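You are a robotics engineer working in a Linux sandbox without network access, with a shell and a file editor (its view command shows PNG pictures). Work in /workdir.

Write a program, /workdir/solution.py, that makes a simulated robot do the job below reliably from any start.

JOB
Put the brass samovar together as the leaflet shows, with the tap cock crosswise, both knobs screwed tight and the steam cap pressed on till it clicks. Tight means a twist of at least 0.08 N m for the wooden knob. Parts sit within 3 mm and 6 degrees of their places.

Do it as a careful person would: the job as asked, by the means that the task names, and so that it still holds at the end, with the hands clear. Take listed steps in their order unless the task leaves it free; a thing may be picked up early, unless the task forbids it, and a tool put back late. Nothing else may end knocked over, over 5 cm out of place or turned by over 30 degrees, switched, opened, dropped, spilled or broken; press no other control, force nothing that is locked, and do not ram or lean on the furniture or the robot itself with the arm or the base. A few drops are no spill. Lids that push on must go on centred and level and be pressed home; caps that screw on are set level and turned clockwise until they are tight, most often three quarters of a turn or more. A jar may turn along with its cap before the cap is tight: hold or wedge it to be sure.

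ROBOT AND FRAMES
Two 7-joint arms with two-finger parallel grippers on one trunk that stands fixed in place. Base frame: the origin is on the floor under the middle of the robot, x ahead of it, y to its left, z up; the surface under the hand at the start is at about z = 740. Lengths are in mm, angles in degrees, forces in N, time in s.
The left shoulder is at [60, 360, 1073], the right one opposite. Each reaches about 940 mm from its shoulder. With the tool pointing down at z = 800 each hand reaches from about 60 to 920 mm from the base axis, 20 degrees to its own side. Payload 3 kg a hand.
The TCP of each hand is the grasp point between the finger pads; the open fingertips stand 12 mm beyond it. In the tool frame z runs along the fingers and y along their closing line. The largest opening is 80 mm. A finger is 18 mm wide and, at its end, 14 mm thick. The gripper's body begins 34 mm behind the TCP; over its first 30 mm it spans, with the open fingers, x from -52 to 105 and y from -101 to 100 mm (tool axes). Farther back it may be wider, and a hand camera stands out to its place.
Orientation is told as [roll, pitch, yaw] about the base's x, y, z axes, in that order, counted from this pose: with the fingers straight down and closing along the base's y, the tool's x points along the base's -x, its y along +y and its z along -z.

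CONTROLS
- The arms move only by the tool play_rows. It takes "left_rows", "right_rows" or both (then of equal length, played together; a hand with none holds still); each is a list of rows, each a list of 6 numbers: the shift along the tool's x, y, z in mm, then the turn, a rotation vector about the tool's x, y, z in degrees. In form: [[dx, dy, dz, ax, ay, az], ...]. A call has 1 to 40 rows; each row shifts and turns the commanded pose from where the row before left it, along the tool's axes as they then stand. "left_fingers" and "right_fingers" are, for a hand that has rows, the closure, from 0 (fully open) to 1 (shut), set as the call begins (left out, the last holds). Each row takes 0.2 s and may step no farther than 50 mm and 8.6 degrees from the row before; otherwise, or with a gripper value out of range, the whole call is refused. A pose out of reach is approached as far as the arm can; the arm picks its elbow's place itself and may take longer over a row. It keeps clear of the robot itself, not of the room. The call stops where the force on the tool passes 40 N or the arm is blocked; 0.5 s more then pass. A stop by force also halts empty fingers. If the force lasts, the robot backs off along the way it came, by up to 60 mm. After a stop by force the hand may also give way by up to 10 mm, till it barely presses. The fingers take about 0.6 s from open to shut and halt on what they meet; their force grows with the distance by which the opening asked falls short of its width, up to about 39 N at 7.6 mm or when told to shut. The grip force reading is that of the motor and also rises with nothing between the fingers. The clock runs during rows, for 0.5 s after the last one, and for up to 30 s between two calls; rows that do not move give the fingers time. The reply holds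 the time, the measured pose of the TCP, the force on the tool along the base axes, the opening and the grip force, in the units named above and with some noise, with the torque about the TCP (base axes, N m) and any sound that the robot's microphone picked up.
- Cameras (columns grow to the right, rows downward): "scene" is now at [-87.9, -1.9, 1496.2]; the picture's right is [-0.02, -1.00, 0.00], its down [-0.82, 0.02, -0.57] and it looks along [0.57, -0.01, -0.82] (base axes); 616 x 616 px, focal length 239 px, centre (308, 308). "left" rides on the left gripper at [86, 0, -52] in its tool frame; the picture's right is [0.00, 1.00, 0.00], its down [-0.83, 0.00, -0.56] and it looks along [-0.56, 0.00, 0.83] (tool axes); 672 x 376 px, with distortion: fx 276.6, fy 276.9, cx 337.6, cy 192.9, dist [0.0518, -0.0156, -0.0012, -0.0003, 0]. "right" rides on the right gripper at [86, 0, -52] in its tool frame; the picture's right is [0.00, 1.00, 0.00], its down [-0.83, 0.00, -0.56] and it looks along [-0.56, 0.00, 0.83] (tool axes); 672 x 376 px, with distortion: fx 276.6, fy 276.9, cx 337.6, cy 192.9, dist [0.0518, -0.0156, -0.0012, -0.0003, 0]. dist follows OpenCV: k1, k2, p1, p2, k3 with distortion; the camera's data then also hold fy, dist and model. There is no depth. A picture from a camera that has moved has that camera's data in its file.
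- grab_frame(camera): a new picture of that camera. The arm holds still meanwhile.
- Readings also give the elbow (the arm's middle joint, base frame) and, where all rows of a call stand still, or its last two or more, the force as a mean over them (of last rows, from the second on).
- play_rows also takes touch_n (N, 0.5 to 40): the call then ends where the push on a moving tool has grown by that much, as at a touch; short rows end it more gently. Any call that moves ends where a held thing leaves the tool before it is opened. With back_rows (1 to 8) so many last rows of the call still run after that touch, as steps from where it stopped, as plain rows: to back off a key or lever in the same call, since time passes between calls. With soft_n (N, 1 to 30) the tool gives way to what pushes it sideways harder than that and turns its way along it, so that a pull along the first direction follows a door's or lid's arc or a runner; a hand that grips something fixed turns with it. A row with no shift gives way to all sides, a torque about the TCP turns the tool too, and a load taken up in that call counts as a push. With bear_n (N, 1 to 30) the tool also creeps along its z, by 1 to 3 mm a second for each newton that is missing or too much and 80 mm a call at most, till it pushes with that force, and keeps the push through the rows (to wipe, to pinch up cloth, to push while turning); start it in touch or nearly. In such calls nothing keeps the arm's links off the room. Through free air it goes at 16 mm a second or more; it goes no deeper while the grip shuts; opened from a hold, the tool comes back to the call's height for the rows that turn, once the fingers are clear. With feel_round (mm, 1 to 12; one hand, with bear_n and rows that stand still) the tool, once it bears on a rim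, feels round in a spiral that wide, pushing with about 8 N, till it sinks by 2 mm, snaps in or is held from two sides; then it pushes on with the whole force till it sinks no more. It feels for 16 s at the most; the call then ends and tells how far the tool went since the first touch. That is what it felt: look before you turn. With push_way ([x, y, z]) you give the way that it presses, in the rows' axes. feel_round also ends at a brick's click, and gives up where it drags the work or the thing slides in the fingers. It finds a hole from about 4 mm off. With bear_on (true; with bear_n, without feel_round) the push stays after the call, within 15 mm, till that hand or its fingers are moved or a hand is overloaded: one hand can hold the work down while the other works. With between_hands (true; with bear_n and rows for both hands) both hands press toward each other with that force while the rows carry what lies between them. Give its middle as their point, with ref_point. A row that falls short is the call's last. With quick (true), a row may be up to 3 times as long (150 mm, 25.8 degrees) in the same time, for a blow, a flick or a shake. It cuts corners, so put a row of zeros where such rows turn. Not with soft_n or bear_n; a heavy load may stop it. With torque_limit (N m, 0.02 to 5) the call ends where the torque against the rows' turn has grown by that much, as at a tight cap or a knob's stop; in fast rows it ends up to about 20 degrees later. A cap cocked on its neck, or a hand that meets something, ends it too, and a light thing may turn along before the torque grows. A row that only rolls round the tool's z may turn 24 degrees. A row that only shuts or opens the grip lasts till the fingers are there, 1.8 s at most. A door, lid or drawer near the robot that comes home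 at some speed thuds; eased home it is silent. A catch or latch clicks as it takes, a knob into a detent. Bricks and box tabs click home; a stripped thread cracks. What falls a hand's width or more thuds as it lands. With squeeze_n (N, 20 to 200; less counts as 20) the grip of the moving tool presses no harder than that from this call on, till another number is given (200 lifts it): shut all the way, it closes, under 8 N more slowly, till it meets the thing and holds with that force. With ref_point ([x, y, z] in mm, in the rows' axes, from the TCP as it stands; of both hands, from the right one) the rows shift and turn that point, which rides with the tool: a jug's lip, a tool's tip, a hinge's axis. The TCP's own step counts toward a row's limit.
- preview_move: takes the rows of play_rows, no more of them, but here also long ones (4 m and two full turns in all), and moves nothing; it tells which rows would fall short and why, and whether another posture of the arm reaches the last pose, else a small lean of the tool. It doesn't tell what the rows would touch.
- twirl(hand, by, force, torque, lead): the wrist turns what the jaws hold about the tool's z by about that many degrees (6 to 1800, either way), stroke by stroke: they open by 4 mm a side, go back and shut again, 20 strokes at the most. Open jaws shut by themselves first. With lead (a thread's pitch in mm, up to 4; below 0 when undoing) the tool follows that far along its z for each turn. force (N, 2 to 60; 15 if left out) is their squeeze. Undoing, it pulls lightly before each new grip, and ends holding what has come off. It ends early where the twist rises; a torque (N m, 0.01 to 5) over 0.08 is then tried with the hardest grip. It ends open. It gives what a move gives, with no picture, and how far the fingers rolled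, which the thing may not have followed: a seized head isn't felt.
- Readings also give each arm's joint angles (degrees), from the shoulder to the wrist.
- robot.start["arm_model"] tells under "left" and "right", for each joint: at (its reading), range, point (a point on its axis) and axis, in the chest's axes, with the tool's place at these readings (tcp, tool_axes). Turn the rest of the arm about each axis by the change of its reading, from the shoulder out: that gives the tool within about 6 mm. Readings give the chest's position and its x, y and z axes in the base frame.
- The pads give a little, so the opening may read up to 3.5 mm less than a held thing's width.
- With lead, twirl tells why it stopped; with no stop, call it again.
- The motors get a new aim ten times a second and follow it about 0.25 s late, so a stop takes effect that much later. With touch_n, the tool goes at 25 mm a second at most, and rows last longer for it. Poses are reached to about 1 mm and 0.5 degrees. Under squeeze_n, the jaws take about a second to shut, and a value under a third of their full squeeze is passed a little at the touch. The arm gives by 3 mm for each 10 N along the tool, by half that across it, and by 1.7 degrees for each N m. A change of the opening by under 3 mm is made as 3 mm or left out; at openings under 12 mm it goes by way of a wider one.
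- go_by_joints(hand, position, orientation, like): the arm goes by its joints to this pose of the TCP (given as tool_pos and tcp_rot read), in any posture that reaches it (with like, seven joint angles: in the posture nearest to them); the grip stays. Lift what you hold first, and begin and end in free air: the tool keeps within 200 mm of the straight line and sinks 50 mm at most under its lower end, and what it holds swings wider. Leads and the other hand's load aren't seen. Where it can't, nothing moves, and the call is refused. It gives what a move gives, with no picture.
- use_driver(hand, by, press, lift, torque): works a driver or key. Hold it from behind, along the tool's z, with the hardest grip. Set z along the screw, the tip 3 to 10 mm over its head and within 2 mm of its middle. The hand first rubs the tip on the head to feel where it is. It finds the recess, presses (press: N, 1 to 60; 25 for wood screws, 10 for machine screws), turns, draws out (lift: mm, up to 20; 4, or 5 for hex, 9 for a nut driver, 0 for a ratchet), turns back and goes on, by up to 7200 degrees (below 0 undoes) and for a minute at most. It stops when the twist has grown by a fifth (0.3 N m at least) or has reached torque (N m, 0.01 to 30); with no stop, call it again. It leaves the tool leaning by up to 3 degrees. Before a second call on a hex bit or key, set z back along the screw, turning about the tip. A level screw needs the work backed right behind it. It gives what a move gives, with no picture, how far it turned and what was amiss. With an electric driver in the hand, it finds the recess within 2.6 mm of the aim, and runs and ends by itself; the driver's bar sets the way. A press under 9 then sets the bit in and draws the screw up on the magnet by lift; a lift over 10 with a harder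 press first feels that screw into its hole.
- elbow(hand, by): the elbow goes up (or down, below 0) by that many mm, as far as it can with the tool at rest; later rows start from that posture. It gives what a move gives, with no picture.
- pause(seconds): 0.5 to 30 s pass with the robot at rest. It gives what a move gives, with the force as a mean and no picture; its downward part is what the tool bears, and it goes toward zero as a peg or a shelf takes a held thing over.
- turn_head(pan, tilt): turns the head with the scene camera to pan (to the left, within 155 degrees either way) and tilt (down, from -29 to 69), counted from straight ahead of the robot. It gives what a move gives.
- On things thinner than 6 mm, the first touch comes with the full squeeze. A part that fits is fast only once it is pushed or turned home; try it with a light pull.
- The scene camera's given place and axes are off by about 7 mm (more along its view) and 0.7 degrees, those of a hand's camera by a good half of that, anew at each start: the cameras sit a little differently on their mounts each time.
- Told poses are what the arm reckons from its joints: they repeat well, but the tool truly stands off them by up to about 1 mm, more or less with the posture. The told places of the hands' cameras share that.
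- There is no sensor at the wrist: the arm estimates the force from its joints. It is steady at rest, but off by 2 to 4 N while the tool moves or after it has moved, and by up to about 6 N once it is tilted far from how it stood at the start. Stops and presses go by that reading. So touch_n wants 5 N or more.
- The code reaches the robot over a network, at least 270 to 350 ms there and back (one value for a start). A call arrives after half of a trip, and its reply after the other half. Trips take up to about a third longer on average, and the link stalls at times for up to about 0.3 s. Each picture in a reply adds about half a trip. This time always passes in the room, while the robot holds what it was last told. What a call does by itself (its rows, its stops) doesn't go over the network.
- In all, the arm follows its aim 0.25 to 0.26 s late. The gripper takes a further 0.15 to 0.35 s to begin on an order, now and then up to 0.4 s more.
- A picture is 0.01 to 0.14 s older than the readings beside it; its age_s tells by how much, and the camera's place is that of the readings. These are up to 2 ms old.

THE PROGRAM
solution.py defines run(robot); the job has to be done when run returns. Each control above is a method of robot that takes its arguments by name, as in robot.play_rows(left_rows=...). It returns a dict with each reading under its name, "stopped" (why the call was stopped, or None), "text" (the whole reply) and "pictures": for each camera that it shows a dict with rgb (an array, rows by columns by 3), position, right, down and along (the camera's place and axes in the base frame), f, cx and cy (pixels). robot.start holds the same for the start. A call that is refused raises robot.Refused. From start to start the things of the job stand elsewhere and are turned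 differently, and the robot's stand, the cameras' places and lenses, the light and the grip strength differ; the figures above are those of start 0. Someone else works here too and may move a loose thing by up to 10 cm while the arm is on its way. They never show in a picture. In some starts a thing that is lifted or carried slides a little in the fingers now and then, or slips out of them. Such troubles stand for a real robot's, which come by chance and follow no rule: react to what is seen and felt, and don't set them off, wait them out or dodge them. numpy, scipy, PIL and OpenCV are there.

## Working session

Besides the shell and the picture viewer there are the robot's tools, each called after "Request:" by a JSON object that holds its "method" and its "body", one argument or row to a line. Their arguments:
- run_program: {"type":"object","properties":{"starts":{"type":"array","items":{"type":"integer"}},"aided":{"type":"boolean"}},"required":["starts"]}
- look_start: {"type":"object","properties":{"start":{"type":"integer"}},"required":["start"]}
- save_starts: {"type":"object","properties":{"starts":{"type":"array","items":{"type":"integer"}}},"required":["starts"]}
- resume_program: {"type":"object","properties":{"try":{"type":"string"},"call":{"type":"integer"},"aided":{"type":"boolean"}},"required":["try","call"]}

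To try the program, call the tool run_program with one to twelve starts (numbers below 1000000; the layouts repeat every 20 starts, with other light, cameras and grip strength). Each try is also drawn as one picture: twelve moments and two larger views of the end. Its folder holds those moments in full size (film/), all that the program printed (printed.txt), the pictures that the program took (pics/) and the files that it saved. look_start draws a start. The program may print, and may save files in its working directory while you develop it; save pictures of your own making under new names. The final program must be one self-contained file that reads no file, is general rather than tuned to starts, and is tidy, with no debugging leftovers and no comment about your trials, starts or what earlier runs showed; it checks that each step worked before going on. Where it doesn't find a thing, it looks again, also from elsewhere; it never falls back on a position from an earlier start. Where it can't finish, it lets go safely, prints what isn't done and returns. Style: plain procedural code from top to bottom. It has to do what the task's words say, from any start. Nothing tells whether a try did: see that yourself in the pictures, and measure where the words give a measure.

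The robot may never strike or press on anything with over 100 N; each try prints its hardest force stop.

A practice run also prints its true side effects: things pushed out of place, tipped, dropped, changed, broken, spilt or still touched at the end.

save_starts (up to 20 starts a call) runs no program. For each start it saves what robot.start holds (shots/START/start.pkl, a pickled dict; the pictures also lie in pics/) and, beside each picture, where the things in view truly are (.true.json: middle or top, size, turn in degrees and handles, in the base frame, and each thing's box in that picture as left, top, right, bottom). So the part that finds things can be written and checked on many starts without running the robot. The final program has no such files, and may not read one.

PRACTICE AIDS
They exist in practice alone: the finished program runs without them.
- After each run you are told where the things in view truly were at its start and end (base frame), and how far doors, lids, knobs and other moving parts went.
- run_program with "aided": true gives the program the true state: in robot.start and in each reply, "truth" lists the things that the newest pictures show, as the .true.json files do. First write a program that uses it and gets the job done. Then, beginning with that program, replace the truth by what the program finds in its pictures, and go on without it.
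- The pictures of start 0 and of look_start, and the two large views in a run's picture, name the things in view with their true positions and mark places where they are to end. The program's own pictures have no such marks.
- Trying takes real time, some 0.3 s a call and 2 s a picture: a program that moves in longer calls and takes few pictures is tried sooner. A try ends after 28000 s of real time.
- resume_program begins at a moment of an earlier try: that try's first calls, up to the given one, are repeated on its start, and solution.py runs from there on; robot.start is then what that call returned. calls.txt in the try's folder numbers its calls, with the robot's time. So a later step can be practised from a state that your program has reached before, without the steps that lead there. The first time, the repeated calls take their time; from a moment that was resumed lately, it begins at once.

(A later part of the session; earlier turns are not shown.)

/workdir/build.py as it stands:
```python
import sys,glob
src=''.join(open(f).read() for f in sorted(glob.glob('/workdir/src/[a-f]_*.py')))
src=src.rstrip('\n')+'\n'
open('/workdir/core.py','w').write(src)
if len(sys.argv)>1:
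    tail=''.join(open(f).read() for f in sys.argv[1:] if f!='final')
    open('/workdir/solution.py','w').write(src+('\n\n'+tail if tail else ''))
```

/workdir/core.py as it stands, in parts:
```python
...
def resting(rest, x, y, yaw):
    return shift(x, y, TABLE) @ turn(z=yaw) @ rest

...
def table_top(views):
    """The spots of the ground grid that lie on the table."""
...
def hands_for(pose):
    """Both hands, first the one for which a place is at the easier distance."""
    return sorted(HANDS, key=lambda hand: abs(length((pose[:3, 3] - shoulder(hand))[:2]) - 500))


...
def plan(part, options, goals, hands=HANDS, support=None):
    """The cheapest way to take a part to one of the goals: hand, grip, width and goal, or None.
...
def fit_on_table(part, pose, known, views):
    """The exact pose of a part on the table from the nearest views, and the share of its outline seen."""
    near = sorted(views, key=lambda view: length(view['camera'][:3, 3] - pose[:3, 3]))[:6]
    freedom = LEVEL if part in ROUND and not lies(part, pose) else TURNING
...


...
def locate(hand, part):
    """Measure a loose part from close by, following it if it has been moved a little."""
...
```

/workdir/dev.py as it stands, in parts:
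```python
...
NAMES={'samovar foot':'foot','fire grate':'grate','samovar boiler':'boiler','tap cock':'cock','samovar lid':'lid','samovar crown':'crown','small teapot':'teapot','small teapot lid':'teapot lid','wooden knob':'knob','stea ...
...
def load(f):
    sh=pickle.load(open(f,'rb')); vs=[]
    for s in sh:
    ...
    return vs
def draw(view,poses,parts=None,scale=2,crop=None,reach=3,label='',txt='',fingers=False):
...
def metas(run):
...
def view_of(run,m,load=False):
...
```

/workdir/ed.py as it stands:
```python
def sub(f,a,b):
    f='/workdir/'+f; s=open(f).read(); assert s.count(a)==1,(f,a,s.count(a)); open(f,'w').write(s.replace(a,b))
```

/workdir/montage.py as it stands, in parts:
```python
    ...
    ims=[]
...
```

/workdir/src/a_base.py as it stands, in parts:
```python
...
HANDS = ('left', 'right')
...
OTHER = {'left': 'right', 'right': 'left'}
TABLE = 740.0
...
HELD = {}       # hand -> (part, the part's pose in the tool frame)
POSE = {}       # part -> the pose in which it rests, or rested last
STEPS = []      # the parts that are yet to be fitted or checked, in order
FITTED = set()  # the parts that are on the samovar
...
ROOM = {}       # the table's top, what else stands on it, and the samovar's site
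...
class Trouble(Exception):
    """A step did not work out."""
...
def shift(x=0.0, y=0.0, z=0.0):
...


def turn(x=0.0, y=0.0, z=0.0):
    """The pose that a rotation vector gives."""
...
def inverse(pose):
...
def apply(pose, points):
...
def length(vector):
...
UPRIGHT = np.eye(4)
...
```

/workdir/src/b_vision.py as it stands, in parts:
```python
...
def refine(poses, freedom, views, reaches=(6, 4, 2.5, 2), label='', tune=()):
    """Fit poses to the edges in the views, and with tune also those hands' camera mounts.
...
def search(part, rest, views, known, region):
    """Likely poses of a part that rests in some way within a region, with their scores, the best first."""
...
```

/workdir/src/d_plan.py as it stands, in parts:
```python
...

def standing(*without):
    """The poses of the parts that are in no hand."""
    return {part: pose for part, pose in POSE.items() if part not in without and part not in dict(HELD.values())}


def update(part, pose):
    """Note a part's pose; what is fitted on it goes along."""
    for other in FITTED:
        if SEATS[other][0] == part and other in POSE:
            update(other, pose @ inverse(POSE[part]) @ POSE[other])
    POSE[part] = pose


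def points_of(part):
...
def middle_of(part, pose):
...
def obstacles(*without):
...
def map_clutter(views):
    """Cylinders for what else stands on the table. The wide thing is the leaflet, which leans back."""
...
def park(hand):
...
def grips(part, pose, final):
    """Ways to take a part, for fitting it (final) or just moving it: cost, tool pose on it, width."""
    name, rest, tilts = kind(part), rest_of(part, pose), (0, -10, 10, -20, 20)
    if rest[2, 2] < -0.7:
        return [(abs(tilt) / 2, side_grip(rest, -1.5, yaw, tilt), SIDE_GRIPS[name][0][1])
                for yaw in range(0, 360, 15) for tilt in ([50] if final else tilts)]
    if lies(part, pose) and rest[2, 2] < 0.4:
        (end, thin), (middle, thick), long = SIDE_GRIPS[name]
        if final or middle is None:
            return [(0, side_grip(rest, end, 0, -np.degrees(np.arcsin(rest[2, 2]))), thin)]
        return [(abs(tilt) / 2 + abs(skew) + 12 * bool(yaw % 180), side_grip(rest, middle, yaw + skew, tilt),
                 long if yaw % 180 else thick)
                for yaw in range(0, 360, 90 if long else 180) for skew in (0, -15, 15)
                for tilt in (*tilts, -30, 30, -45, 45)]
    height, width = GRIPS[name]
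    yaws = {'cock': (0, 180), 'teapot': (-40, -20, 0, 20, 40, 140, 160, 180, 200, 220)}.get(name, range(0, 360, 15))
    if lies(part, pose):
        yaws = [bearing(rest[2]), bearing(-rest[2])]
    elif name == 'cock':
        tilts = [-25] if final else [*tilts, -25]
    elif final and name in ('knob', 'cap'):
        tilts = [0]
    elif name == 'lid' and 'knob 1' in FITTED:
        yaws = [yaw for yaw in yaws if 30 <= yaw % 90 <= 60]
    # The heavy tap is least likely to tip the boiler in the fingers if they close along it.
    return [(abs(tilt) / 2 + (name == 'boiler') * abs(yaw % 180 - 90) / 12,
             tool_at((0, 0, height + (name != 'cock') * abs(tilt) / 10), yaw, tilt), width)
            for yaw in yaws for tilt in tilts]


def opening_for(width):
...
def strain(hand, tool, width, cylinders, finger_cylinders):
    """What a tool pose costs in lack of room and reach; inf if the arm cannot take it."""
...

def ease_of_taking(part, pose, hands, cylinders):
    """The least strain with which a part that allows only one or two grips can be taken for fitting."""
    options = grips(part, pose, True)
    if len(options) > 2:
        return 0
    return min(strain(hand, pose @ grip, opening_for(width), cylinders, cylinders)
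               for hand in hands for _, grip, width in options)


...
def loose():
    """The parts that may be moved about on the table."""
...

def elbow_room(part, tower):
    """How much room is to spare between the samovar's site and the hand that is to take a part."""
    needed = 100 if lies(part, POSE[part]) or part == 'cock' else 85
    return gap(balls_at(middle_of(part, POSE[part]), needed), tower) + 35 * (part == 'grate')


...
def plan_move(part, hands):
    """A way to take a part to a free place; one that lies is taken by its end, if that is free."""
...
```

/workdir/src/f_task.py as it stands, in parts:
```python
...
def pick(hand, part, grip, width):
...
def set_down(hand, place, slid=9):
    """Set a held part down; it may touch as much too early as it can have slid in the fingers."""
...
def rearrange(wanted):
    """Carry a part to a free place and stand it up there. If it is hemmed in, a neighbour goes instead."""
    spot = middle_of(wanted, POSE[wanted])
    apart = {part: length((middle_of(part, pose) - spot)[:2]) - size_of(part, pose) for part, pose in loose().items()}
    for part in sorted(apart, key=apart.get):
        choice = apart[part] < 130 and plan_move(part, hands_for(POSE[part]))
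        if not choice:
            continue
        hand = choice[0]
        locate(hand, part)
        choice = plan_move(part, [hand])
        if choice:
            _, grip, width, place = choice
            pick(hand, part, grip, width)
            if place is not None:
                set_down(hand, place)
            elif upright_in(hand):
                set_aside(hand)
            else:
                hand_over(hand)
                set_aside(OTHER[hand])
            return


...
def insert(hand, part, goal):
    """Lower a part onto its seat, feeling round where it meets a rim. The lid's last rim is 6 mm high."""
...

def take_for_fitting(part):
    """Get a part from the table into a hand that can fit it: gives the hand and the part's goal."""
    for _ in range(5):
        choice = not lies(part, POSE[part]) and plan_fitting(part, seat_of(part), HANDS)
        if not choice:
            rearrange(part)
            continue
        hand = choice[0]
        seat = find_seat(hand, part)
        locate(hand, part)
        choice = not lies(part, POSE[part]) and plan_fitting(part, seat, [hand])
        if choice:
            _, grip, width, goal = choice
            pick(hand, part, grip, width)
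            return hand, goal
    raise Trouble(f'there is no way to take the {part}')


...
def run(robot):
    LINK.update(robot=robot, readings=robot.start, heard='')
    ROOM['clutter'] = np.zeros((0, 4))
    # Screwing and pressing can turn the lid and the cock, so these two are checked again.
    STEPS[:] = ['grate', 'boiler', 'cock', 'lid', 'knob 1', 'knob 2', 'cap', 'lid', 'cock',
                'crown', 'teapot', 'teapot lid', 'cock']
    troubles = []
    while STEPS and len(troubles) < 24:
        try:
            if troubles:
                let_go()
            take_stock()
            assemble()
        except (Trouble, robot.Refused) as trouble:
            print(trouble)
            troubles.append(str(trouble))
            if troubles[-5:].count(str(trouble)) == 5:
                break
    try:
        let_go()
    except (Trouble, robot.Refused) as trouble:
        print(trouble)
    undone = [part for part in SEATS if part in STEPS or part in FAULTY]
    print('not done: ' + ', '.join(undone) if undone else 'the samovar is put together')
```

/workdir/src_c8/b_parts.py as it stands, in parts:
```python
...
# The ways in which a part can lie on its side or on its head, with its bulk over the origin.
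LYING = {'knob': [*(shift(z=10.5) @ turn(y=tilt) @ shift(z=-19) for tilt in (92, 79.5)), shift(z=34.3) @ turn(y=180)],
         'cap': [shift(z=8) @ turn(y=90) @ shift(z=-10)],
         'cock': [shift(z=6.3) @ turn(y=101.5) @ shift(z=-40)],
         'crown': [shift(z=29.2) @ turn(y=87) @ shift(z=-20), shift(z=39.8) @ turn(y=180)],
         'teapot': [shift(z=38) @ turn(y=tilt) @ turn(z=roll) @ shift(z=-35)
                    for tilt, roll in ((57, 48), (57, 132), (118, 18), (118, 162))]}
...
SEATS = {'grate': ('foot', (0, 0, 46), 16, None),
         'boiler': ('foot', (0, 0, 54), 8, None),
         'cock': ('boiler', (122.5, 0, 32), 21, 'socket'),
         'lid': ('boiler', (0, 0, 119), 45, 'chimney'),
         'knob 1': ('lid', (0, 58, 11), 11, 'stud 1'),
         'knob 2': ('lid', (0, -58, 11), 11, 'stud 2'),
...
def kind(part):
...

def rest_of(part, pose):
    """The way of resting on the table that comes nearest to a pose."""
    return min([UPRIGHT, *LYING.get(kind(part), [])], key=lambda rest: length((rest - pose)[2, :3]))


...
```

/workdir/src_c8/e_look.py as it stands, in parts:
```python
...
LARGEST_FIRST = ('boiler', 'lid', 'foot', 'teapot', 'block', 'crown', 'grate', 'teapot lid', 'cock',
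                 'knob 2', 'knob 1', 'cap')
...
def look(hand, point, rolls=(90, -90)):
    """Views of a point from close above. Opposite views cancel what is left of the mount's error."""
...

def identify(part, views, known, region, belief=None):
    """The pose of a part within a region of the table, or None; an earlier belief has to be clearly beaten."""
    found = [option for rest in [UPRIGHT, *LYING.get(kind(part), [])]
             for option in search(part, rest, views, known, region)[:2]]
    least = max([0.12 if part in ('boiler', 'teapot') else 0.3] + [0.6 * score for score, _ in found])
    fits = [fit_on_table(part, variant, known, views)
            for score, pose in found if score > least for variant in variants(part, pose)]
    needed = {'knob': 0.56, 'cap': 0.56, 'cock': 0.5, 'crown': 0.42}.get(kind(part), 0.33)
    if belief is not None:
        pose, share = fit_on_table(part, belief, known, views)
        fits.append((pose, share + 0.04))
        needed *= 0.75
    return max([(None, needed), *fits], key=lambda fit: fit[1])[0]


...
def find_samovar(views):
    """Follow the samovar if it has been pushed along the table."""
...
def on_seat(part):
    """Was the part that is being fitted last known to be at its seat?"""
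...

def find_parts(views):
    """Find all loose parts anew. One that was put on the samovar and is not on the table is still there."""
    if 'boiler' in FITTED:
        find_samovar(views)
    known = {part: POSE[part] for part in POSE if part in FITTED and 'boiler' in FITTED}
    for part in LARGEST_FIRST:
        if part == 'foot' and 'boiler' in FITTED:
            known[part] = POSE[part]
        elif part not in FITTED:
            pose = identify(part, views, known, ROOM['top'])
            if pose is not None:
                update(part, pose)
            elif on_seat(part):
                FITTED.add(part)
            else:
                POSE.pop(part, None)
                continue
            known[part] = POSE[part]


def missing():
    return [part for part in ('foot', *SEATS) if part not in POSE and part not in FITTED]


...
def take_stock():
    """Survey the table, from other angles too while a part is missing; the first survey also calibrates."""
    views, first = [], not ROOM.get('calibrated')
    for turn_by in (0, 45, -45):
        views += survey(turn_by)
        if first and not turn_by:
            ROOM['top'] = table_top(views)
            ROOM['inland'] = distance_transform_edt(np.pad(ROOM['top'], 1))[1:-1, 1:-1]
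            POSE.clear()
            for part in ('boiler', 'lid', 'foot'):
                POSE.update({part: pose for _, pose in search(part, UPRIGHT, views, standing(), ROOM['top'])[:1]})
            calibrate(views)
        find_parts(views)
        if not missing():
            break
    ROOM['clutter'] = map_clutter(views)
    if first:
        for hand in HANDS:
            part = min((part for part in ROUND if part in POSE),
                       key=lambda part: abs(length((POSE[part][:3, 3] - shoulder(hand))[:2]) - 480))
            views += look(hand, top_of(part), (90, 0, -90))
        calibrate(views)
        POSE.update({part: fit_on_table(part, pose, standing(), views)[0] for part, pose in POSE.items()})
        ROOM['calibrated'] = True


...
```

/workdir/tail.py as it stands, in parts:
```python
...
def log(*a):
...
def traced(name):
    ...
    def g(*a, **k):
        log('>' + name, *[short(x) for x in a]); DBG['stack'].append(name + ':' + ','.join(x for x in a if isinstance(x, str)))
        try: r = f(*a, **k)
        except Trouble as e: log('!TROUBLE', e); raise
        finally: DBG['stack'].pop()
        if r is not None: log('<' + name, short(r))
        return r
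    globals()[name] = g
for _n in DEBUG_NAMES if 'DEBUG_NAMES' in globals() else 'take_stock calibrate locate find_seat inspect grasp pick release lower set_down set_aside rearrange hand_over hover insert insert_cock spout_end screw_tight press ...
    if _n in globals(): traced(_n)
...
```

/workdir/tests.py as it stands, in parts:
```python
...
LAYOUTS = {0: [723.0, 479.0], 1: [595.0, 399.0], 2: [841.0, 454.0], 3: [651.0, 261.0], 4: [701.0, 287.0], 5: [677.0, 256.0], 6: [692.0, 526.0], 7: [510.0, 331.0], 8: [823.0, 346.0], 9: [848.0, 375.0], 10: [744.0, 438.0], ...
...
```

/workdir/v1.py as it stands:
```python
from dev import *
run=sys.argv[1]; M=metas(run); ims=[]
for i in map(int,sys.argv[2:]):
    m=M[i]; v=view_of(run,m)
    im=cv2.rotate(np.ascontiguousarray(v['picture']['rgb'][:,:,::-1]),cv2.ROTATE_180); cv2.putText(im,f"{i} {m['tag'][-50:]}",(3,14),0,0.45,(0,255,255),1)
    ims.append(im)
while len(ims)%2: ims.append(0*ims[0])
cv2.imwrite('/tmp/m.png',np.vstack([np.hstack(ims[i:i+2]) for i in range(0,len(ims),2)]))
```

```bash
cd /workdir && python3 - <<'EOF'
import pickle
o=pickle.load(open('/tmp/wb.pkl','rb'))
for x in o:
    if x[0]=='017_start130' and x[2]=='crown': print(x[1],x[3],[(round(a,2),round(b,2),c,d,e) for a,b,c,d,e in x[4]])
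EOF
python3 t12.py crown 017_start130; python3 v1.py 017_start130 79 80 81 82 83 84
```

```text
0 8 [(np.float64(0.64), np.float64(0.81), np.True_, 0, 0), (np.float64(0.64), np.float64(0.53), np.True_, 0, 180), (np.float64(0.47), np.float64(0.52), np.True_, 0, 180), (np.float64(0.47), np.float64(0.84), np.True_, 0, 0)]
17 0 [(np.float64(0.56), np.float64(0.52), np.True_, 87, 87), (np.float64(0.56), np.float64(0.42), np.True_, 87, 87)]
79 8 [(np.float64(0.24), np.float64(0.11), np.False_, None, 0), (np.float64(0.24), np.float64(0.17), np.False_, None, 180), (np.float64(0.44), np.float64(0.43), np.False_, None, 87), (np.float64(0.44), np.float64(0.4), np.False_, None, 87)]
115 8 [(np.float64(0.16), np.float64(0.13), np.False_, None, 0), (np.float64(0.16), np.float64(0.12), np.False_, None, 180), (np.float64(0.12), np.float64(0.14), np.False_, None, 0), (np.float64(0.12), np.float64(0.14), np.False_, None, 180), (np.float64(0.2), np.float64(0.23), np.False_, None, 87), (np.float64(0.2), np.float64(0.22), np.False_, None, 87), (np.float64(0.19), np.float64(0.22), np.False_, None, 87), (np.float64(0.19), np.float64(0.2), np.False_, None, 87), (np.float64(0.17), np.float64(0.13), np.False_, None, 180), (np.float64(0.17), np.float64(0.12), np.False_, None, 0), (np.float64(0.14), np.float64(0.13), np.False_, None, 180), (np.float64(0.14), np.float64(0.13), np.False_, None, 0)]
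== 017_start130
17 #54 take_stock: | crown 617 -362 769 -32 87
44 #124 re_site:/rearrange:cock/locate:left,cock | crown 615 -445 760 9 0
```

View /tmp/m.png

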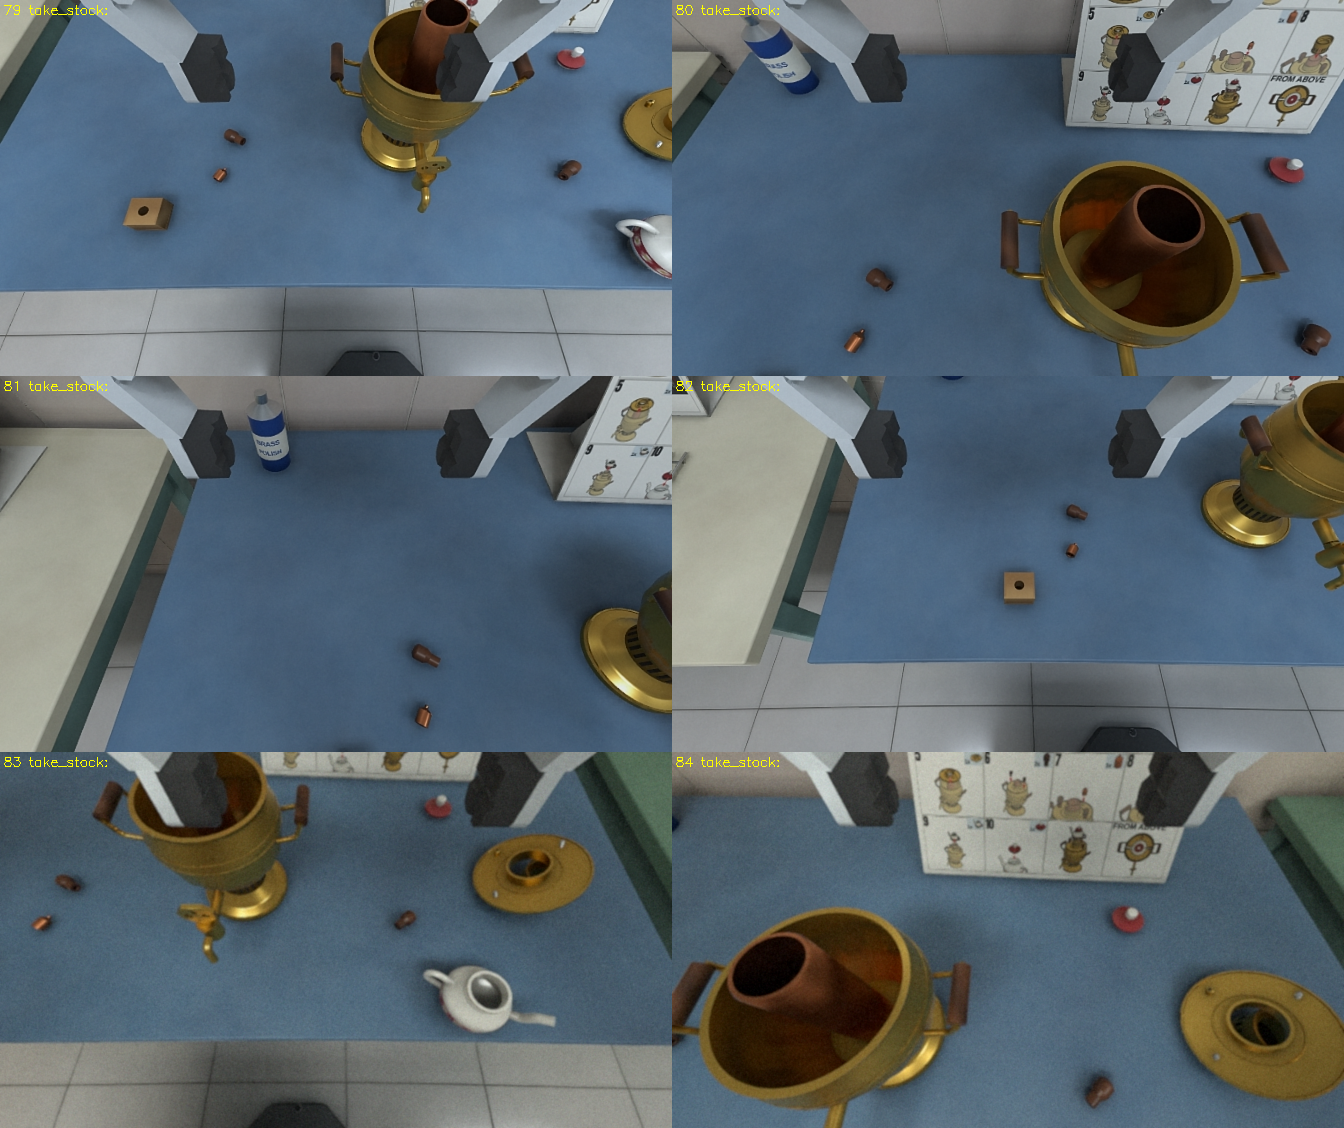

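```bash
cd /workdir && python3 - <<'EOF'
from ed import sub
# ---- parts
sub('src/b_parts.py', '''def rest_of(part, pose):
    """The way of resting on the table that comes nearest to a pose."""
    return min([UPRIGHT, *LYING.get(kind(part), [])], key=lambda rest: length((rest - pose)[2, :3]))
''', '''def rests(part):
    return [UPRIGHT, *LYING.get(kind(part), [])]


def rest_of(part, pose):
    """The way of resting on the table that comes nearest to a pose."""
    return min(rests(part), key=lambda rest: length((rest - pose)[2, :3]))
''')
# ---- plan
sub('src/d_plan.py', '''def standing(*without):
    """The poses of the parts that are in no hand."""
    return {part: pose for part, pose in POSE.items() if part not in without and part not in dict(HELD.values())}
''', '''def carried(part):
    """Is a part in a hand, or fitted on one that is?"""
    return part in dict(HELD.values()) or part in FITTED and carried(SEATS[part][0])


def standing(*without):
    return {part: pose for part, pose in POSE.items() if part not in without and not carried(part)}
''')
sub('src/d_plan.py', '''            update(other, pose @ inverse(POSE[part]) @ POSE[other])
''', '''            update(other, pose @ (inverse(POSE[part]) @ POSE[other] if part in POSE else shift(*SEATS[other][1])))
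''')
sub('src/d_plan.py', '''        yaws = [yaw for yaw in yaws if 30 <= yaw % 90 <= 60]
''', '''        yaws = [yaw for yaw in yaws if 30 <= yaw % 90 <= 60]
    elif name == 'boiler' and 'lid' in FITTED:
        height += 11.5
''')
sub('src/d_plan.py', '''def ease_of_taking(part, pose, hands, cylinders):
    """The least strain with which a part that allows only one or two grips can be taken for fitting."""
    options = grips(part, pose, True)
    if len(options) > 2:
        return 0
    return min(strain(hand, pose @ grip, opening_for(width), cylinders, cylinders)
               for hand in hands for _, grip, width in options)
''', '''def least_strain(pose, options, hands, cylinders):
    return min(strain(hand, pose @ grip, opening_for(width), cylinders, cylinders)
               for hand in hands for _, grip, width in options)


def ease_of_taking(part, pose, hands, cylinders):
    """The least strain with which a part that allows only one or two grips can be taken for fitting."""
    options = grips(part, pose, True)
    return 0 if len(options) > 2 else least_strain(pose, options, hands, cylinders)
''')
sub('src/d_plan.py', '''def elbow_room(part, tower):
''', '''def under_boiler(part):
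    """Is it the boiler, with what is on it, that keeps both hands from a loose part?"""
    options = grips(part, POSE[part], False)
    fitted, lifted = (least_strain(POSE[part], options, HANDS, obstacles(*without)) for without in (loose(), SEATS))
    return 'boiler' in FITTED and lifted < fitted == np.inf


def elbow_room(part, tower):
''')
# ---- look
sub('src/e_look.py', '''def identify(part, views, known, region, belief=None):
    """The pose of a part within a region of the table, or None; an earlier belief has to be clearly beaten."""
    found = [option for rest in [UPRIGHT, *LYING.get(kind(part), [])]
             for option in search(part, rest, views, known, region)[:2]]
    least = max([0.12 if part in ('boiler', 'teapot') else 0.3] + [0.6 * score for score, _ in found])
''', '''def candidates(part, views, known, region):
    return [option for rest in rests(part) for option in search(part, rest, views, known, region)[:2]]


def identify(part, views, known, region, belief=None):
    """The pose of a part within a region of the table, or None; an earlier belief has to be clearly beaten."""
    found = candidates(part, views, known, region)
    least = max([0.15] + [0.6 * score for score, _ in found])
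''')
sub('src/e_look.py', '''    if 'boiler' in FITTED:
        find_samovar(views)
    known = {part: POSE[part] for part in POSE if part in FITTED and 'boiler' in FITTED}
    for part in LARGEST_FIRST:
        if part == 'foot' and 'boiler' in FITTED:
            known[part] = POSE[part]
        elif part not in FITTED:
            pose = identify(part, views, known, ROOM['top'])
            if pose is not None:
                update(part, pose)
            elif on_seat(part):
                FITTED.add(part)
            else:
                POSE.pop(part, None)
                continue
            known[part] = POSE[part]


def missing():
    return [part for part in ('foot', *SEATS) if part not in POSE and part not in FITTED]
''', '''    known = {}
    if 'boiler' in FITTED:
        find_samovar(views)
        known = {part: POSE[part] for part in POSE if part == 'foot' or part in FITTED}
    for part in LARGEST_FIRST:
        if part not in known and part not in FITTED:
            pose = identify(part, views, known, ROOM['top'])
            if pose is not None:
                update(part, pose)
            elif on_seat(part):
                FITTED.add(part)
            else:
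                POSE.pop(part, None)
        if part in POSE:
            known[part] = POSE[part]
    ROOM['clutter'] = map_clutter(views)


def missing():
    return [part for part in ('foot', *SEATS) if part not in POSE and part not in FITTED]


def look_closer(views):
    """Views from close above the spots that look most like a missing part."""
    found = [(score, middle_of(part, pose)) for part in missing()
             for score, pose in candidates(part, views, standing(), ROOM['top'])]
    spots = []
    for _, (x, y, _) in sorted(found, key=lambda option: -option[0]):
        spot = np.array([x, y, TABLE + 50])
        if all(length(spot - other) > 50 for other in spots):
            spots.append(spot)
    return [view for spot in spots[:2] for view in look(hands_for(shift(*spot))[0], spot)]
''')
sub('src/e_look.py', '''    """Survey the table, from other angles too while a part is missing; the first survey also calibrates."""
''', '''    """Survey the table, closer and from other angles while a part is missing; the first survey also calibrates."""
''')
sub('src/e_look.py', '''        find_parts(views)
        if not missing():
            break
    ROOM['clutter'] = map_clutter(views)
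''', '''        find_parts(views)
        if missing():
            views += look_closer(views)
            find_parts(views)
        if not missing():
            break
''')
# ---- task
sub('src/f_task.py', '''def take_for_fitting(part):
''', '''def lift_boiler_off(part):
    """Stand the boiler aside again to get at a part that has rolled under it. The crown would be in the way."""
    choice = 'crown' not in FITTED and plan_move('boiler', HANDS)
    if choice:
        hand, grip, width, place = choice
        park(OTHER[hand])
        STEPS.insert(0, 'boiler')
        pick(hand, 'boiler', grip, width)
        set_down(hand, place)
        rearrange(part)


def take_for_fitting(part):
''')
sub('src/f_task.py', '''        if not choice:
            rearrange(part)
            continue
''', '''        if not choice:
            if under_boiler(part):
                lift_boiler_off(part)
                raise Trouble(f'the {part} was out of reach under the boiler')
            rearrange(part)
            continue
''')
sub('src/f_task.py', '''        except (Trouble, robot.Refused) as trouble:
            print(trouble)
            troubles''', '''        except Exception as trouble:
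            print(trouble)
            troubles''')
EOF
python3 build.py; python3 -c "import core"; sed -n 1,200p tests.py
```

```text
# ---- practice tests
LAYOUTS = {0: [723.0, 479.0], 1: [595.0, 399.0], 2: [841.0, 454.0], 3: [651.0, 261.0], 4: [701.0, 287.0], 5: [677.0, 256.0], 6: [692.0, 526.0], 7: [510.0, 331.0], 8: [823.0, 346.0], 9: [848.0, 375.0], 10: [744.0, 438.0], 11: [628.0, 390.0], 12: [875.0, 272.0], 13: [628.0, 561.0], 14: [777.0, 441.0], 15: [630.0, 195.0], 16: [770.0, 323.0], 17: [737.0, 249.0], 18: [704.0, 372.0], 19: [784.0, 344.0]}
TESTS = {5: 'knob lidturn', 6: 'crown', 10: 'crown', 16: 'dropboiler', 17: 'dropgrate droplid', 18: 'blindknob1 blindteapot', 19: 'dropknob1 dropcrown'}
TODO = set()
_run2 = run
def run(robot):
    b = [t['centre'][:2] for t in robot.start.get('truth') or [] if t['name'] == 'samovar boiler']
    if b:
        k = min(LAYOUTS, key=lambda i: length(np.subtract(LAYOUTS[i], b[0])))
        TODO.update(TESTS.get(k, '').split()); print('TEST', sorted(TODO))
    _run2(robot)
def once(name):
    if name in TODO: TODO.discard(name); log('TEST', name); return True
def lay(part, options, rest):
    for hand in hands_for(POSE[part]):
        if plan(part, options(), spare_places(part, hand, rest), [hand]):
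            locate(hand, part)
            c = plan(part, options(), spare_places(part, hand, rest), [hand])
            if c:
                pick(hand, part, c[1], c[2]); set_down(hand, c[3]); return True
_prep = prepare_site
def prepare_site():
    ROOM['site'] = choose_site(); done = False
    if once('cock'):
        done |= bool(lay('cock', lambda: [(0, tool_at((0, 0, 46), y, t), 37) for y in (0, 180) for t in range(-30, 31, 5)], shift(z=7) @ turn(y=42)))
    if once('crown'):
        done |= bool(lay('crown', lambda: [(0, tool_at((0, 0, 30), y, t), 58) for y in range(0, 360, 180) for t in range(-50, 51, 5)], shift(z=28) @ turn(y=68)))
    if once('knob'):
        keep = SHAPES['knob'], LYING['knob'], SIDE_GRIPS['knob'], GRIPS['knob'], BULK['knob']
        flip = shift(z=34.3) @ turn(y=180)
        SHAPES['knob'] = [piece('wood', apply(flip, s['points'])) for s in keep[0]]
        LYING['knob'] = [turn(z=180) @ r @ flip for r in keep[1][:2]]
        SIDE_GRIPS['knob'] = ((3, 19), (17.3, 20), 34); GRIPS['knob'] = (31, 13.4); BULK['knob'] = ('wood', 10, 9, [0])
        for k in ('knob 1', 'knob 2'): POSE[k] = POSE[k] @ flip
        try:
            for k in ('knob 1', 'knob 2'):
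                c = plan_move(k, HANDS)
                if c and c[3] is None: rearrange(k); done = True; break
        finally:
            SHAPES['knob'], LYING['knob'], SIDE_GRIPS['knob'], GRIPS['knob'], BULK['knob'] = keep
    if done: raise Trouble('test set up')
    _prep()
_press = press
def press(hand, forces):
    return _press(hand, (3,) if once('cap') else forces)
_press_cap = press_cap
def press_cap(hand):
    return False if once('capagain') else _press_cap(hand)
_screw = screw_tight
def screw_tight(hand):
    if once('loose'):
        call('twirl', hand=hand, by=720, force=15, torque=0.13, lead=0.8); return False
    return _screw(hand)
_put_in = put_in
def put_in(hand, part, goal):
    _put_in(hand, part, goal @ turn(z=-8) if once(part + 'turn') else goal)

_hover = hover
def hover(hand, goal, height):
    _hover(hand, goal, height)
    if once('drop' + HELD[hand][0].replace(' ', '')):
        play(hand, [STILL] * 3, 80); slide(hand, raised(tool_of(hand), 45), 15); play(hand, [STILL] * 3, 0)
        raise Trouble('test drop')
_inspect = inspect
def inspect(hand, part):
    if once('blind' + part.replace(' ', '')):
        FITTED.discard(part); raise Trouble('test blind')
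    return _inspect(hand, part)
```

```bash
cd /workdir && python3 - <<'EOF'
from ed import sub
sub('src/f_task.py', '''    except (Trouble, robot.Refused) as trouble:
        print(trouble)
    undone''', '''    except Exception as trouble:
        print(trouble)
    undone''')
sub('tail.py', '''        except Trouble as e: log('!TROUBLE', e); raise
''', '''        except Trouble as e: log('!TROUBLE', e); raise
        except Exception as e: log('!ERROR', traceback.format_exc()[-900:]); print('ERROR', repr(e)); raise
''')
sub('tail.py', "prepare_site squeeze'", "prepare_site squeeze look_closer lift_boiler_off under_boiler assemble'")
EOF
python3 build.py; cat > t29.py <<'EOF'
# replay a survey: run, first index, count
from dev import *
run=sys.argv[1]; M=metas(run); i,n=int(sys.argv[2]),int(sys.argv[3])
ROOM['top']=table_top([view_of(run,m) for m in M[:8]]); STEPS[:]=['grate']
vs=[view_of(run,m) for m in M[i:i+n]]
import core
_f=core.fit_on_table; sh={}
def f(part,*a):
    r=_f(part,*a); sh.setdefault(part,[]).append((round(r[1],2),r[0][:3,3].round().tolist())); return r
core.fit_on_table=f
find_parts(vs)
print('missing',missing())
for p in sh: print(p, sorted(sh[p])[::-1][:3], POSE[p][:3,3].round() if p in POSE else None)
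for p in missing(): print([(round(s,2),middle_of(p,q).round().tolist()) for s,q in candidates(p,vs,standing(),ROOM['top'])])
EOF
python3 t29.py 027_start170 105 8; python3 t29.py 027_start165 38 8; python3 t29.py 027_start165 38 24; python3 t28.py /tmp/nowb.pkl /tmp/wb.pkl
```

```text
missing ['knob 1']
teapot [(np.float64(0.82), [429.0, -303.0, 740.0]), (np.float64(0.62), [429.0, -303.0, 740.0]), (np.float64(0.42), [442.0, -328.0, 759.0])] [ 429. -303.  740.]
block [(np.float64(0.69), [480.0, 400.0, 740.0])] [480. 400. 740.]
crown [(np.float64(0.88), [562.0, -353.0, 740.0]), (np.float64(0.87), [562.0, -353.0, 740.0]), (np.float64(0.6), [562.0, -352.0, 780.0])] [ 562. -353.  740.]
teapot lid [(np.float64(0.75), [790.0, -320.0, 740.0])] [ 790. -320.  740.]
knob 2 [(np.float64(0.8), [613.0, 281.0, 751.0]), (np.float64(0.73), [613.0, 281.0, 747.0]), (np.float64(0.51), [629.0, 311.0, 747.0])] [613. 281. 751.]
knob 1 [(np.float64(0.42), [677.0, 482.0, 751.0]), (np.float64(0.41), [683.0, 484.0, 747.0]), (np.float64(0.41), [554.0, 308.0, 751.0])] None
cap [(np.float64(0.78), [537.0, 316.0, 748.0]), (np.float64(0.57), [690.0, 459.0, 740.0]), (np.float64(0.56), [554.0, 308.0, 748.0])] [537. 316. 748.]
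[(np.float64(0.32), [686.0, 458.0, 757.0]), (np.float64(0.33), [687.0, 467.0, 751.0]), (np.float64(0.32), [688.0, 467.0, 750.0]), (np.float64(0.35), [690.0, 459.0, 757.0])]
missing []
boiler [(np.float64(0.65), [684.0, 217.0, 740.0]), (np.float64(0.52), [684.0, 217.0, 740.0])] [684. 217. 740.]
lid [(np.float64(0.86), [534.0, -245.0, 740.0])] [ 534. -245.  740.]
foot [(np.float64(0.91), [620.0, 39.0, 740.0])] [620.  39. 740.]
teapot [(np.float64(0.83), [366.0, -249.0, 740.0]), (np.float64(0.71), [366.0, -249.0, 740.0]), (np.float64(0.36), [389.0, -232.0, 759.0])] [ 366. -249.  740.]
block [(np.float64(0.76), [379.0, 349.0, 740.0])] [379. 349. 740.]
crown [(np.float64(0.93), [424.0, -443.0, 740.0]), (np.float64(0.92), [424.0, -443.0, 740.0]), (np.float64(0.65), [424.0, -444.0, 780.0])] [ 424. -443.  740.]
teapot lid [(np.float64(0.84), [586.0, -473.0, 740.0])] [ 586. -473.  740.]
cock [(np.float64(0.82), [376.0, 176.0, 740.0])] [376. 176. 740.]
knob 2 [(np.float64(0.85), [307.0, 60.0, 751.0]), (np.float64(0.71), [307.0, 60.0, 747.0]), (np.float64(0.64), [481.0, 460.0, 740.0])] [307.  60. 751.]
knob 1 [(np.float64(0.64), [481.0, 460.0, 740.0]), (np.float64(0.44), [484.0, 461.0, 774.0]), (np.float64(0.39), [337.0, -10.0, 747.0])] [481. 460. 740.]
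cap [(np.float64(0.79), [335.0, -11.0, 748.0]), (np.float64(0.55), [331.0, -4.0, 740.0]), (np.float64(0.55), [326.0, 3.0, 748.0])] [335. -11. 748.]
missing []
boiler [(np.float64(0.64), [683.0, 217.0, 740.0]), (np.float64(0.55), [683.0, 217.0, 740.0])] [683. 217. 740.]
lid [(np.float64(0.87), [535.0, -245.0, 740.0])] [ 535. -245.  740.]
foot [(np.float64(0.89), [620.0, 40.0, 740.0])] [620.  40. 740.]
teapot [(np.float64(0.86), [366.0, -249.0, 740.0]), (np.float64(0.68), [367.0, -249.0, 740.0]), (np.float64(0.41), [386.0, -230.0, 759.0])] [ 366. -249.  740.]
block [(np.float64(0.77), [380.0, 349.0, 740.0])] [380. 349. 740.]
crown [(np.float64(0.92), [424.0, -443.0, 740.0]), (np.float64(0.91), [424.0, -443.0, 740.0]), (np.float64(0.83), [424.0, -443.0, 780.0])] [ 424. -443.  740.]
teapot lid [(np.float64(0.95), [586.0, -473.0, 740.0])] [ 586. -473.  740.]
cock [(np.float64(0.82), [375.0, 177.0, 740.0])] [375. 177. 740.]
knob 2 [(np.float64(0.89), [307.0, 60.0, 751.0]), (np.float64(0.89), [307.0, 60.0, 751.0]), (np.float64(0.83), [307.0, 60.0, 747.0])] [307.  60. 751.]
knob 1 [(np.float64(0.66), [481.0, 460.0, 740.0]), (np.float64(0.62), [483.0, 460.0, 774.0]), (np.float64(0.33), [330.0, -4.0, 774.0])] [481. 460. 740.]
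cap [(np.float64(0.86), [335.0, -11.0, 748.0]), (np.float64(0.57), [325.0, 3.0, 748.0]), (np.float64(0.56), [331.0, -4.0, 740.0])] [335. -11. 748.]
/tmp/nowb.pkl 622 021_start152
boiler     n=43 score 0.25 0.27 0.27 0.28 0.29 med 0.41 | share 0.55 0.60 0.61 0.61 0.61 | false | 140@0 129@19
lid        n=45 score 0.67 0.68 0.70 0.70 0.70 med 0.79 | share 0.65 0.66 0.67 0.67 0.68 | false | 150@17 125@0
foot       n=43 score 0.68 0.68 0.69 0.69 0.70 med 0.79 | share 0.87 0.89 0.89 0.90 0.91 | false | 138@51 140@0
teapot     n=61 score 0.43 0.44 0.44 0.45 0.46 med 0.61 | share 0.59 0.60 0.62 0.67 0.68 | false 0.35/0.36 0.34/0.47 0.34/0.27 | 135@67 128@17
crown      n=55 score 0.00 0.00 0.51 0.52 0.54 med 0.66 | share 0.00 0.00 0.57 0.70 0.75 | false 0.42/0.49 0.39/0.49 0.25/0.21 | 130@79 130@115
grate      n=39 score 0.82 0.83 0.87 0.88 0.90 med 0.93 | share 0.82 0.86 0.91 0.91 0.91 | false | 136@0 133@0
teapot lid n=62 score 0.61 0.64 0.64 0.65 0.65 med 0.72 | share 0.62 0.73 0.74 0.74 0.75 | false | 126@0 126@17
cock       n=41 score 0.45 0.54 0.55 0.55 0.56 med 0.64 | share 0.64 0.70 0.71 0.71 0.73 | false 0.30/0.37 0.27/0.33 0.25/0.34 | 142@0 132@0
knob 2     n=53 score 0.56 0.56 0.56 0.57 0.58 med 0.79 | share 0.76 0.77 0.79 0.79 0.81 | false 0.50/0.43 0.47/0.48 0.45/0.45 | 140@0 145@80
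knob 1     n=48 score 0.36 0.39 0.40 0.43 0.49 med 0.70 | share 0.67 0.70 0.71 0.74 0.76 | false 0.50/0.43 0.49/0.40 0.46/0.39 | 136@63 136@92
cap        n=56 score 0.47 0.58 0.61 0.62 0.63 med 0.71 | share 0.68 0.70 0.71 0.72 0.73 | false | 140@0 141@0
/tmp/wb.pkl 610 021_start150
boiler     n=42 score 0.31 0.31 0.31 0.31 0.31 med 0.43 | share 0.55 0.60 0.61 0.61 0.62 | false | 146@41 146@19
lid        n=44 score 0.66 0.67 0.70 0.73 0.74 med 0.80 | share 0.65 0.66 0.67 0.67 0.68 | false | 150@17 125@0
foot       n=42 score 0.69 0.70 0.71 0.72 0.72 med 0.79 | share 0.88 0.89 0.90 0.90 0.91 | false | 138@51 138@0
teapot     n=60 score 0.43 0.44 0.44 0.45 0.46 med 0.62 | share 0.61 0.62 0.64 0.66 0.67 | false 0.36/0.39 0.35/0.47 0.33/0.26 | 135@67 128@17
crown      n=54 score 0.00 0.00 0.58 0.59 0.59 med 0.67 | share 0.00 0.00 0.56 0.72 0.74 | false 0.43/0.44 0.40/0.44 0.23/0.20 | 130@79 130@115
grate      n=38 score 0.82 0.83 0.87 0.88 0.90 med 0.93 | share 0.83 0.86 0.91 0.91 0.91 | false | 136@0 133@0
teapot lid n=61 score 0.61 0.64 0.65 0.66 0.67 med 0.72 | share 0.62 0.74 0.74 0.74 0.75 | false | 126@0 126@17
cock       n=40 score 0.51 0.55 0.55 0.56 0.57 med 0.68 | share 0.64 0.68 0.70 0.70 0.74 | false 0.33/0.36 0.29/0.37 0.27/0.29 | 132@0 146@19
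knob 2     n=52 score 0.60 0.62 0.66 0.67 0.67 med 0.78 | share 0.77 0.77 0.78 0.80 0.80 | false 0.51/0.41 0.49/0.40 0.47/0.48 | 133@85 139@77
knob 1     n=47 score 0.51 0.51 0.52 0.53 0.54 med 0.70 | share 0.67 0.68 0.72 0.75 0.76 | false 0.51/0.41 0.49/0.40 0.47/0.37 | 138@51 136@63
cap        n=55 score 0.59 0.63 0.65 0.65 0.65 med 0.70 | share 0.65 0.68 0.71 0.73 0.73 | false | 141@0 146@19
```

```bash
cd /workdir && pkill -f t26.py; python3 - <<'EOF'
from dev import *
run='027_start170'; M=metas(run)
vs=[view_of(run,m) for m in M[104:110]]
P=resting(LYING['knob'][2],688,459,0)
ims=[]
for v in vs[:5]:
    p,sh=refine({'knob 1':P},{'knob 1':(0.01,0.01,0.01,0,0,0)},[v],(2,))
    print(sh)
    a=draw(v,{'knob 1':P},scale=5,crop=260,reach=2,txt=f"{sh['knob 1']:.2f}")
    ims.append(a)
p,sh=fit_on_table('knob 1',P,{},vs[1:]); print(p[:3,3],sh)
p,sh=fit_on_table('knob 1',P,{},vs); print(p[:3,3],sh)
cv2.imwrite('/tmp/m.png',np.hstack(ims))
EOF
```

```text
{'knob 1': np.float64(0.10810810810810811)}
{'knob 1': np.float64(0.20588235294117646)}
{'knob 1': np.float64(0.1794871794871795)}
{'knob 1': np.float64(0.5517241379310345)}
{'knob 1': np.float64(0.3333333333333333)}
[688.19 459.25 774.3 ] 0.3185840707964602
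[687.72 458.87 774.3 ] 0.3224043715846994
```

View /tmp/m.png

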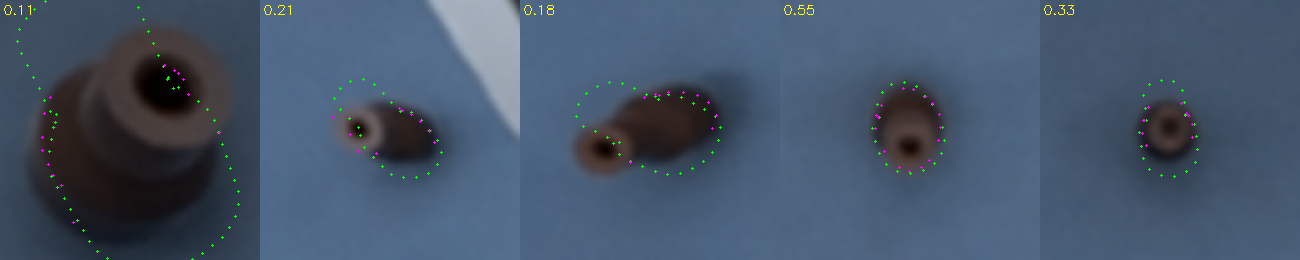

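```bash
cd /workdir && python3 t12.py "knob" 027_start170; python3 - <<'EOF'
from dev import *
M=metas('027_start170')
for i in (103,104,106,len(M)-8):
    print(i,[t for t in M[i]['truth'] if 'knob' in t['name'] and t['centre'][1]>400])
# all tilts seen for small parts on the table
import collections
C=collections.defaultdict(collections.Counter)
for run in sorted(os.listdir('runs')):
    try: M=pickle.load(open(f'runs/{run}/meta.pkl','rb'))
    except Exception: continue
    seen=set()
    for m in M:
        for t in m['truth'] or []:
            if t['name'] in NAMES and abs(t['foot_top_z'][0]-740)<4 or t['name'] in NAMES and t['centre'][2]<790 and not m['HELD']:
                seen.add((NAMES[t['name']],round(t['tilt']),*np.round(np.array(t['centre'])/10)))
    for s in seen: C[s[0]][s[1]]+=1
for k in C: print(k,sorted(C[k].items()))
EOF
```

```text
== 027_start170
0 #4 take_stock: | knob 551 -235 751 -50 92 ; knob 661 189 751 -131 92
34 #115 prepare_site:/locate:left,foot | knob 622 297 751 -23 92
95 #317 b 1/rearrange:knob 1/locate:right,knob 1 | knob 643 -459 751 -6 92
98 #330 :knob 1/rearrange:knob 1/hand_over:right | knob 539 292 862 -116 44
100 #346 fit:knob 1/find_seat:left,knob 1 | knob 620 442 757 -79 0
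104 #355 nob 1/pick:left,knob 1/grasp:left,knob 1 | knob 688 459 757 -77 142
103 [{'name': 'wooden knob', 'centre': [620.0, 442.0, 757.0], 'size': [21.0, 21.0, 35.0], 'yaw': -79.0, 'tilt': 0, 'foot_top_z': [740.0, 775.0]}]
104 [{'name': 'wooden knob', 'centre': [688.0, 459.0, 757.0], 'size': [21.0, 21.0, 35.0], 'yaw': -77.0, 'tilt': 142, 'foot_top_z': [737.0, 777.0]}]
106 [{'name': 'wooden knob', 'centre': [688.0, 459.0, 757.0], 'size': [21.0, 21.0, 35.0], 'yaw': -77.0, 'tilt': 142, 'foot_top_z': [737.0, 777.0]}]
217 [{'name': 'wooden knob', 'centre': [688.0, 459.0, 757.0], 'size': [21.0, 21.0, 35.0], 'yaw': -77.0, 'tilt': 142, 'foot_top_z': [737.0, 777.0]}]
boiler [(0, 94)]
crown [(0, 136), (87, 16), (180, 6)]
knob [(0, 63), (78, 2), (79, 3), (91, 1), (92, 226), (142, 1), (180, 6)]
teapot [(0, 115), (1, 1), (56, 1), (57, 30), (58, 3), (59, 5), (118, 2)]
foot [(0, 148)]
grate [(0, 109)]
cock [(0, 119), (1, 6), (100, 1), (101, 4)]
cap [(0, 32), (1, 1), (89, 15), (90, 94)]
lid [(0, 139), (27, 1)]
teapot lid [(0, 117)]
```

```bash
cd /workdir && python3 - <<'EOF'
from ed import sub
sub('src/b_parts.py', """LYING = {'knob': [*(shift(z=10.5) @ turn(y=tilt) @ shift(z=-19) for tilt in (92, 79.5)), shift(z=34.3) @ turn(y=180)],
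""", """LYING = {'knob': [shift(z=height) @ turn(y=tilt) @ shift(z=-19)
                  for tilt, height in ((92, 10.5), (79.5, 10.5), (142, 15.7), (180, 15.3))],
""")
sub('src/d_plan.py', "if rest[2, 2] < -0.7:", "if rest[2, 2] < -0.9:")
EOF
python3 build.py; python3 t29.py 027_start170 105 8 | grep -E "missing|knob|cap"; python3 t29.py 027_start170 105 24 | grep -E "missing|knob|cap"; python3 - <<'EOF'
from dev import *
r=LYING['knob'][2]; print(apply(r,points_of('knob'))[:,2].min(), apply(r,(0,0,17.25)))
P=resting(r,600,400,0); g=grips('knob 1',P,True)[0][1]; print((P@g).round(2)); print(g.round(2))
print(grips('knob 1',resting(LYING['knob'][0],600,400,0),True)[0][1].round(2))
EOF
```

```text
missing []
knob 2 [(np.float64(0.8), [676.0, 455.0, 771.0]), (np.float64(0.8), [613.0, 281.0, 751.0]), (np.float64(0.73), [613.0, 281.0, 747.0])] [613. 281. 751.]
knob 1 [(np.float64(0.8), [676.0, 455.0, 771.0]), (np.float64(0.36), [546.0, 313.0, 774.0]), (np.float64(0.33), [532.0, 321.0, 771.0])] [676. 455. 771.]
cap [(np.float64(0.78), [537.0, 316.0, 748.0]), (np.float64(0.56), [554.0, 308.0, 748.0]), (np.float64(0.42), [546.0, 312.0, 740.0])] [537. 316. 748.]
missing []
knob 2 [(np.float64(0.86), [612.0, 281.0, 751.0]), (np.float64(0.82), [613.0, 281.0, 747.0]), (np.float64(0.78), [676.0, 456.0, 771.0])] [612. 281. 751.]
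knob 1 [(np.float64(0.78), [676.0, 456.0, 771.0]), (np.float64(0.5), [685.0, 458.0, 740.0]), (np.float64(0.49), [689.0, 459.0, 774.0])] [676. 456. 771.]
cap [(np.float64(0.8), [538.0, 315.0, 748.0]), (np.float64(0.5), [546.0, 312.0, 740.0]), (np.float64(0.47), [555.0, 308.0, 748.0])] [538. 315. 748.]
-0.48149641486475403 [-1.08  0.   17.08]
[[ -0.62   0.    -0.79 589.53]
 [  0.     1.     0.   400.  ]
 [  0.79   0.    -0.62 769.1 ]
 [  0.     0.     0.     1.  ]]
[[ 0.  0.  1. -0.]
 [ 0.  1.  0.  0.]
 [-1.  0.  0.  2.]
 [ 0.  0.  0.  1.]]
[[ 0.    0.    1.   -2.46]
 [ 0.    1.    0.    0.  ]
 [-1.    0.    0.    2.  ]
 [ 0.    0.    0.    1.  ]]
```

```bash
cd /workdir && python3 - <<'EOF'
s=open('tests.py').read().split('\n')
head='\n'.join(s[:3])
open('tests3.py','w').write(head+'''
NEAR = {12: ('cap', 90, 135), 13: ('knob 1', 0, 150), 14: ('cap', 180, 120), 15: ('knob 2', -140, 95), 16: ('crown', -90, 125), 17: ('cock', 130, 100)}
TODO = []
_run2 = run
def run(robot):
    b = [t['centre'][:2] for t in robot.start.get('truth') or [] if t['name'] == 'samovar boiler']
    if b:
        k = min(LAYOUTS, key=lambda i: length(np.subtract(LAYOUTS[i], b[0])))
        if k in NEAR: TODO.append(NEAR[k]); print('TEST', TODO)
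    _run2(robot)
_fit = fit
def fit(name):
    if name == 'boiler' and TODO:
        part, a, d = TODO[0]
        x, y = POSE['foot'][:2, 3] + d * np.array([np.cos(np.radians(a)), np.sin(np.radians(a))])
        choose = lambda hands: plan(part, grips(part, POSE[part], False), [(0, resting(rest_of(part, POSE[part]), x, y, yaw)) for yaw in range(0, 360, 30)], hands)
        c = choose(HANDS)
        if c:
            locate(c[0], part); c = choose([c[0]])
        if c:
            pick(c[0], part, c[1], c[2]); set_down(c[0], c[3])
        print('placed', bool(c)); TODO.clear()
    _fit(name)
''')
EOF
python3 build.py tail.py tests3.py && python3 -c "import solution"
```

```text
(no output)
```

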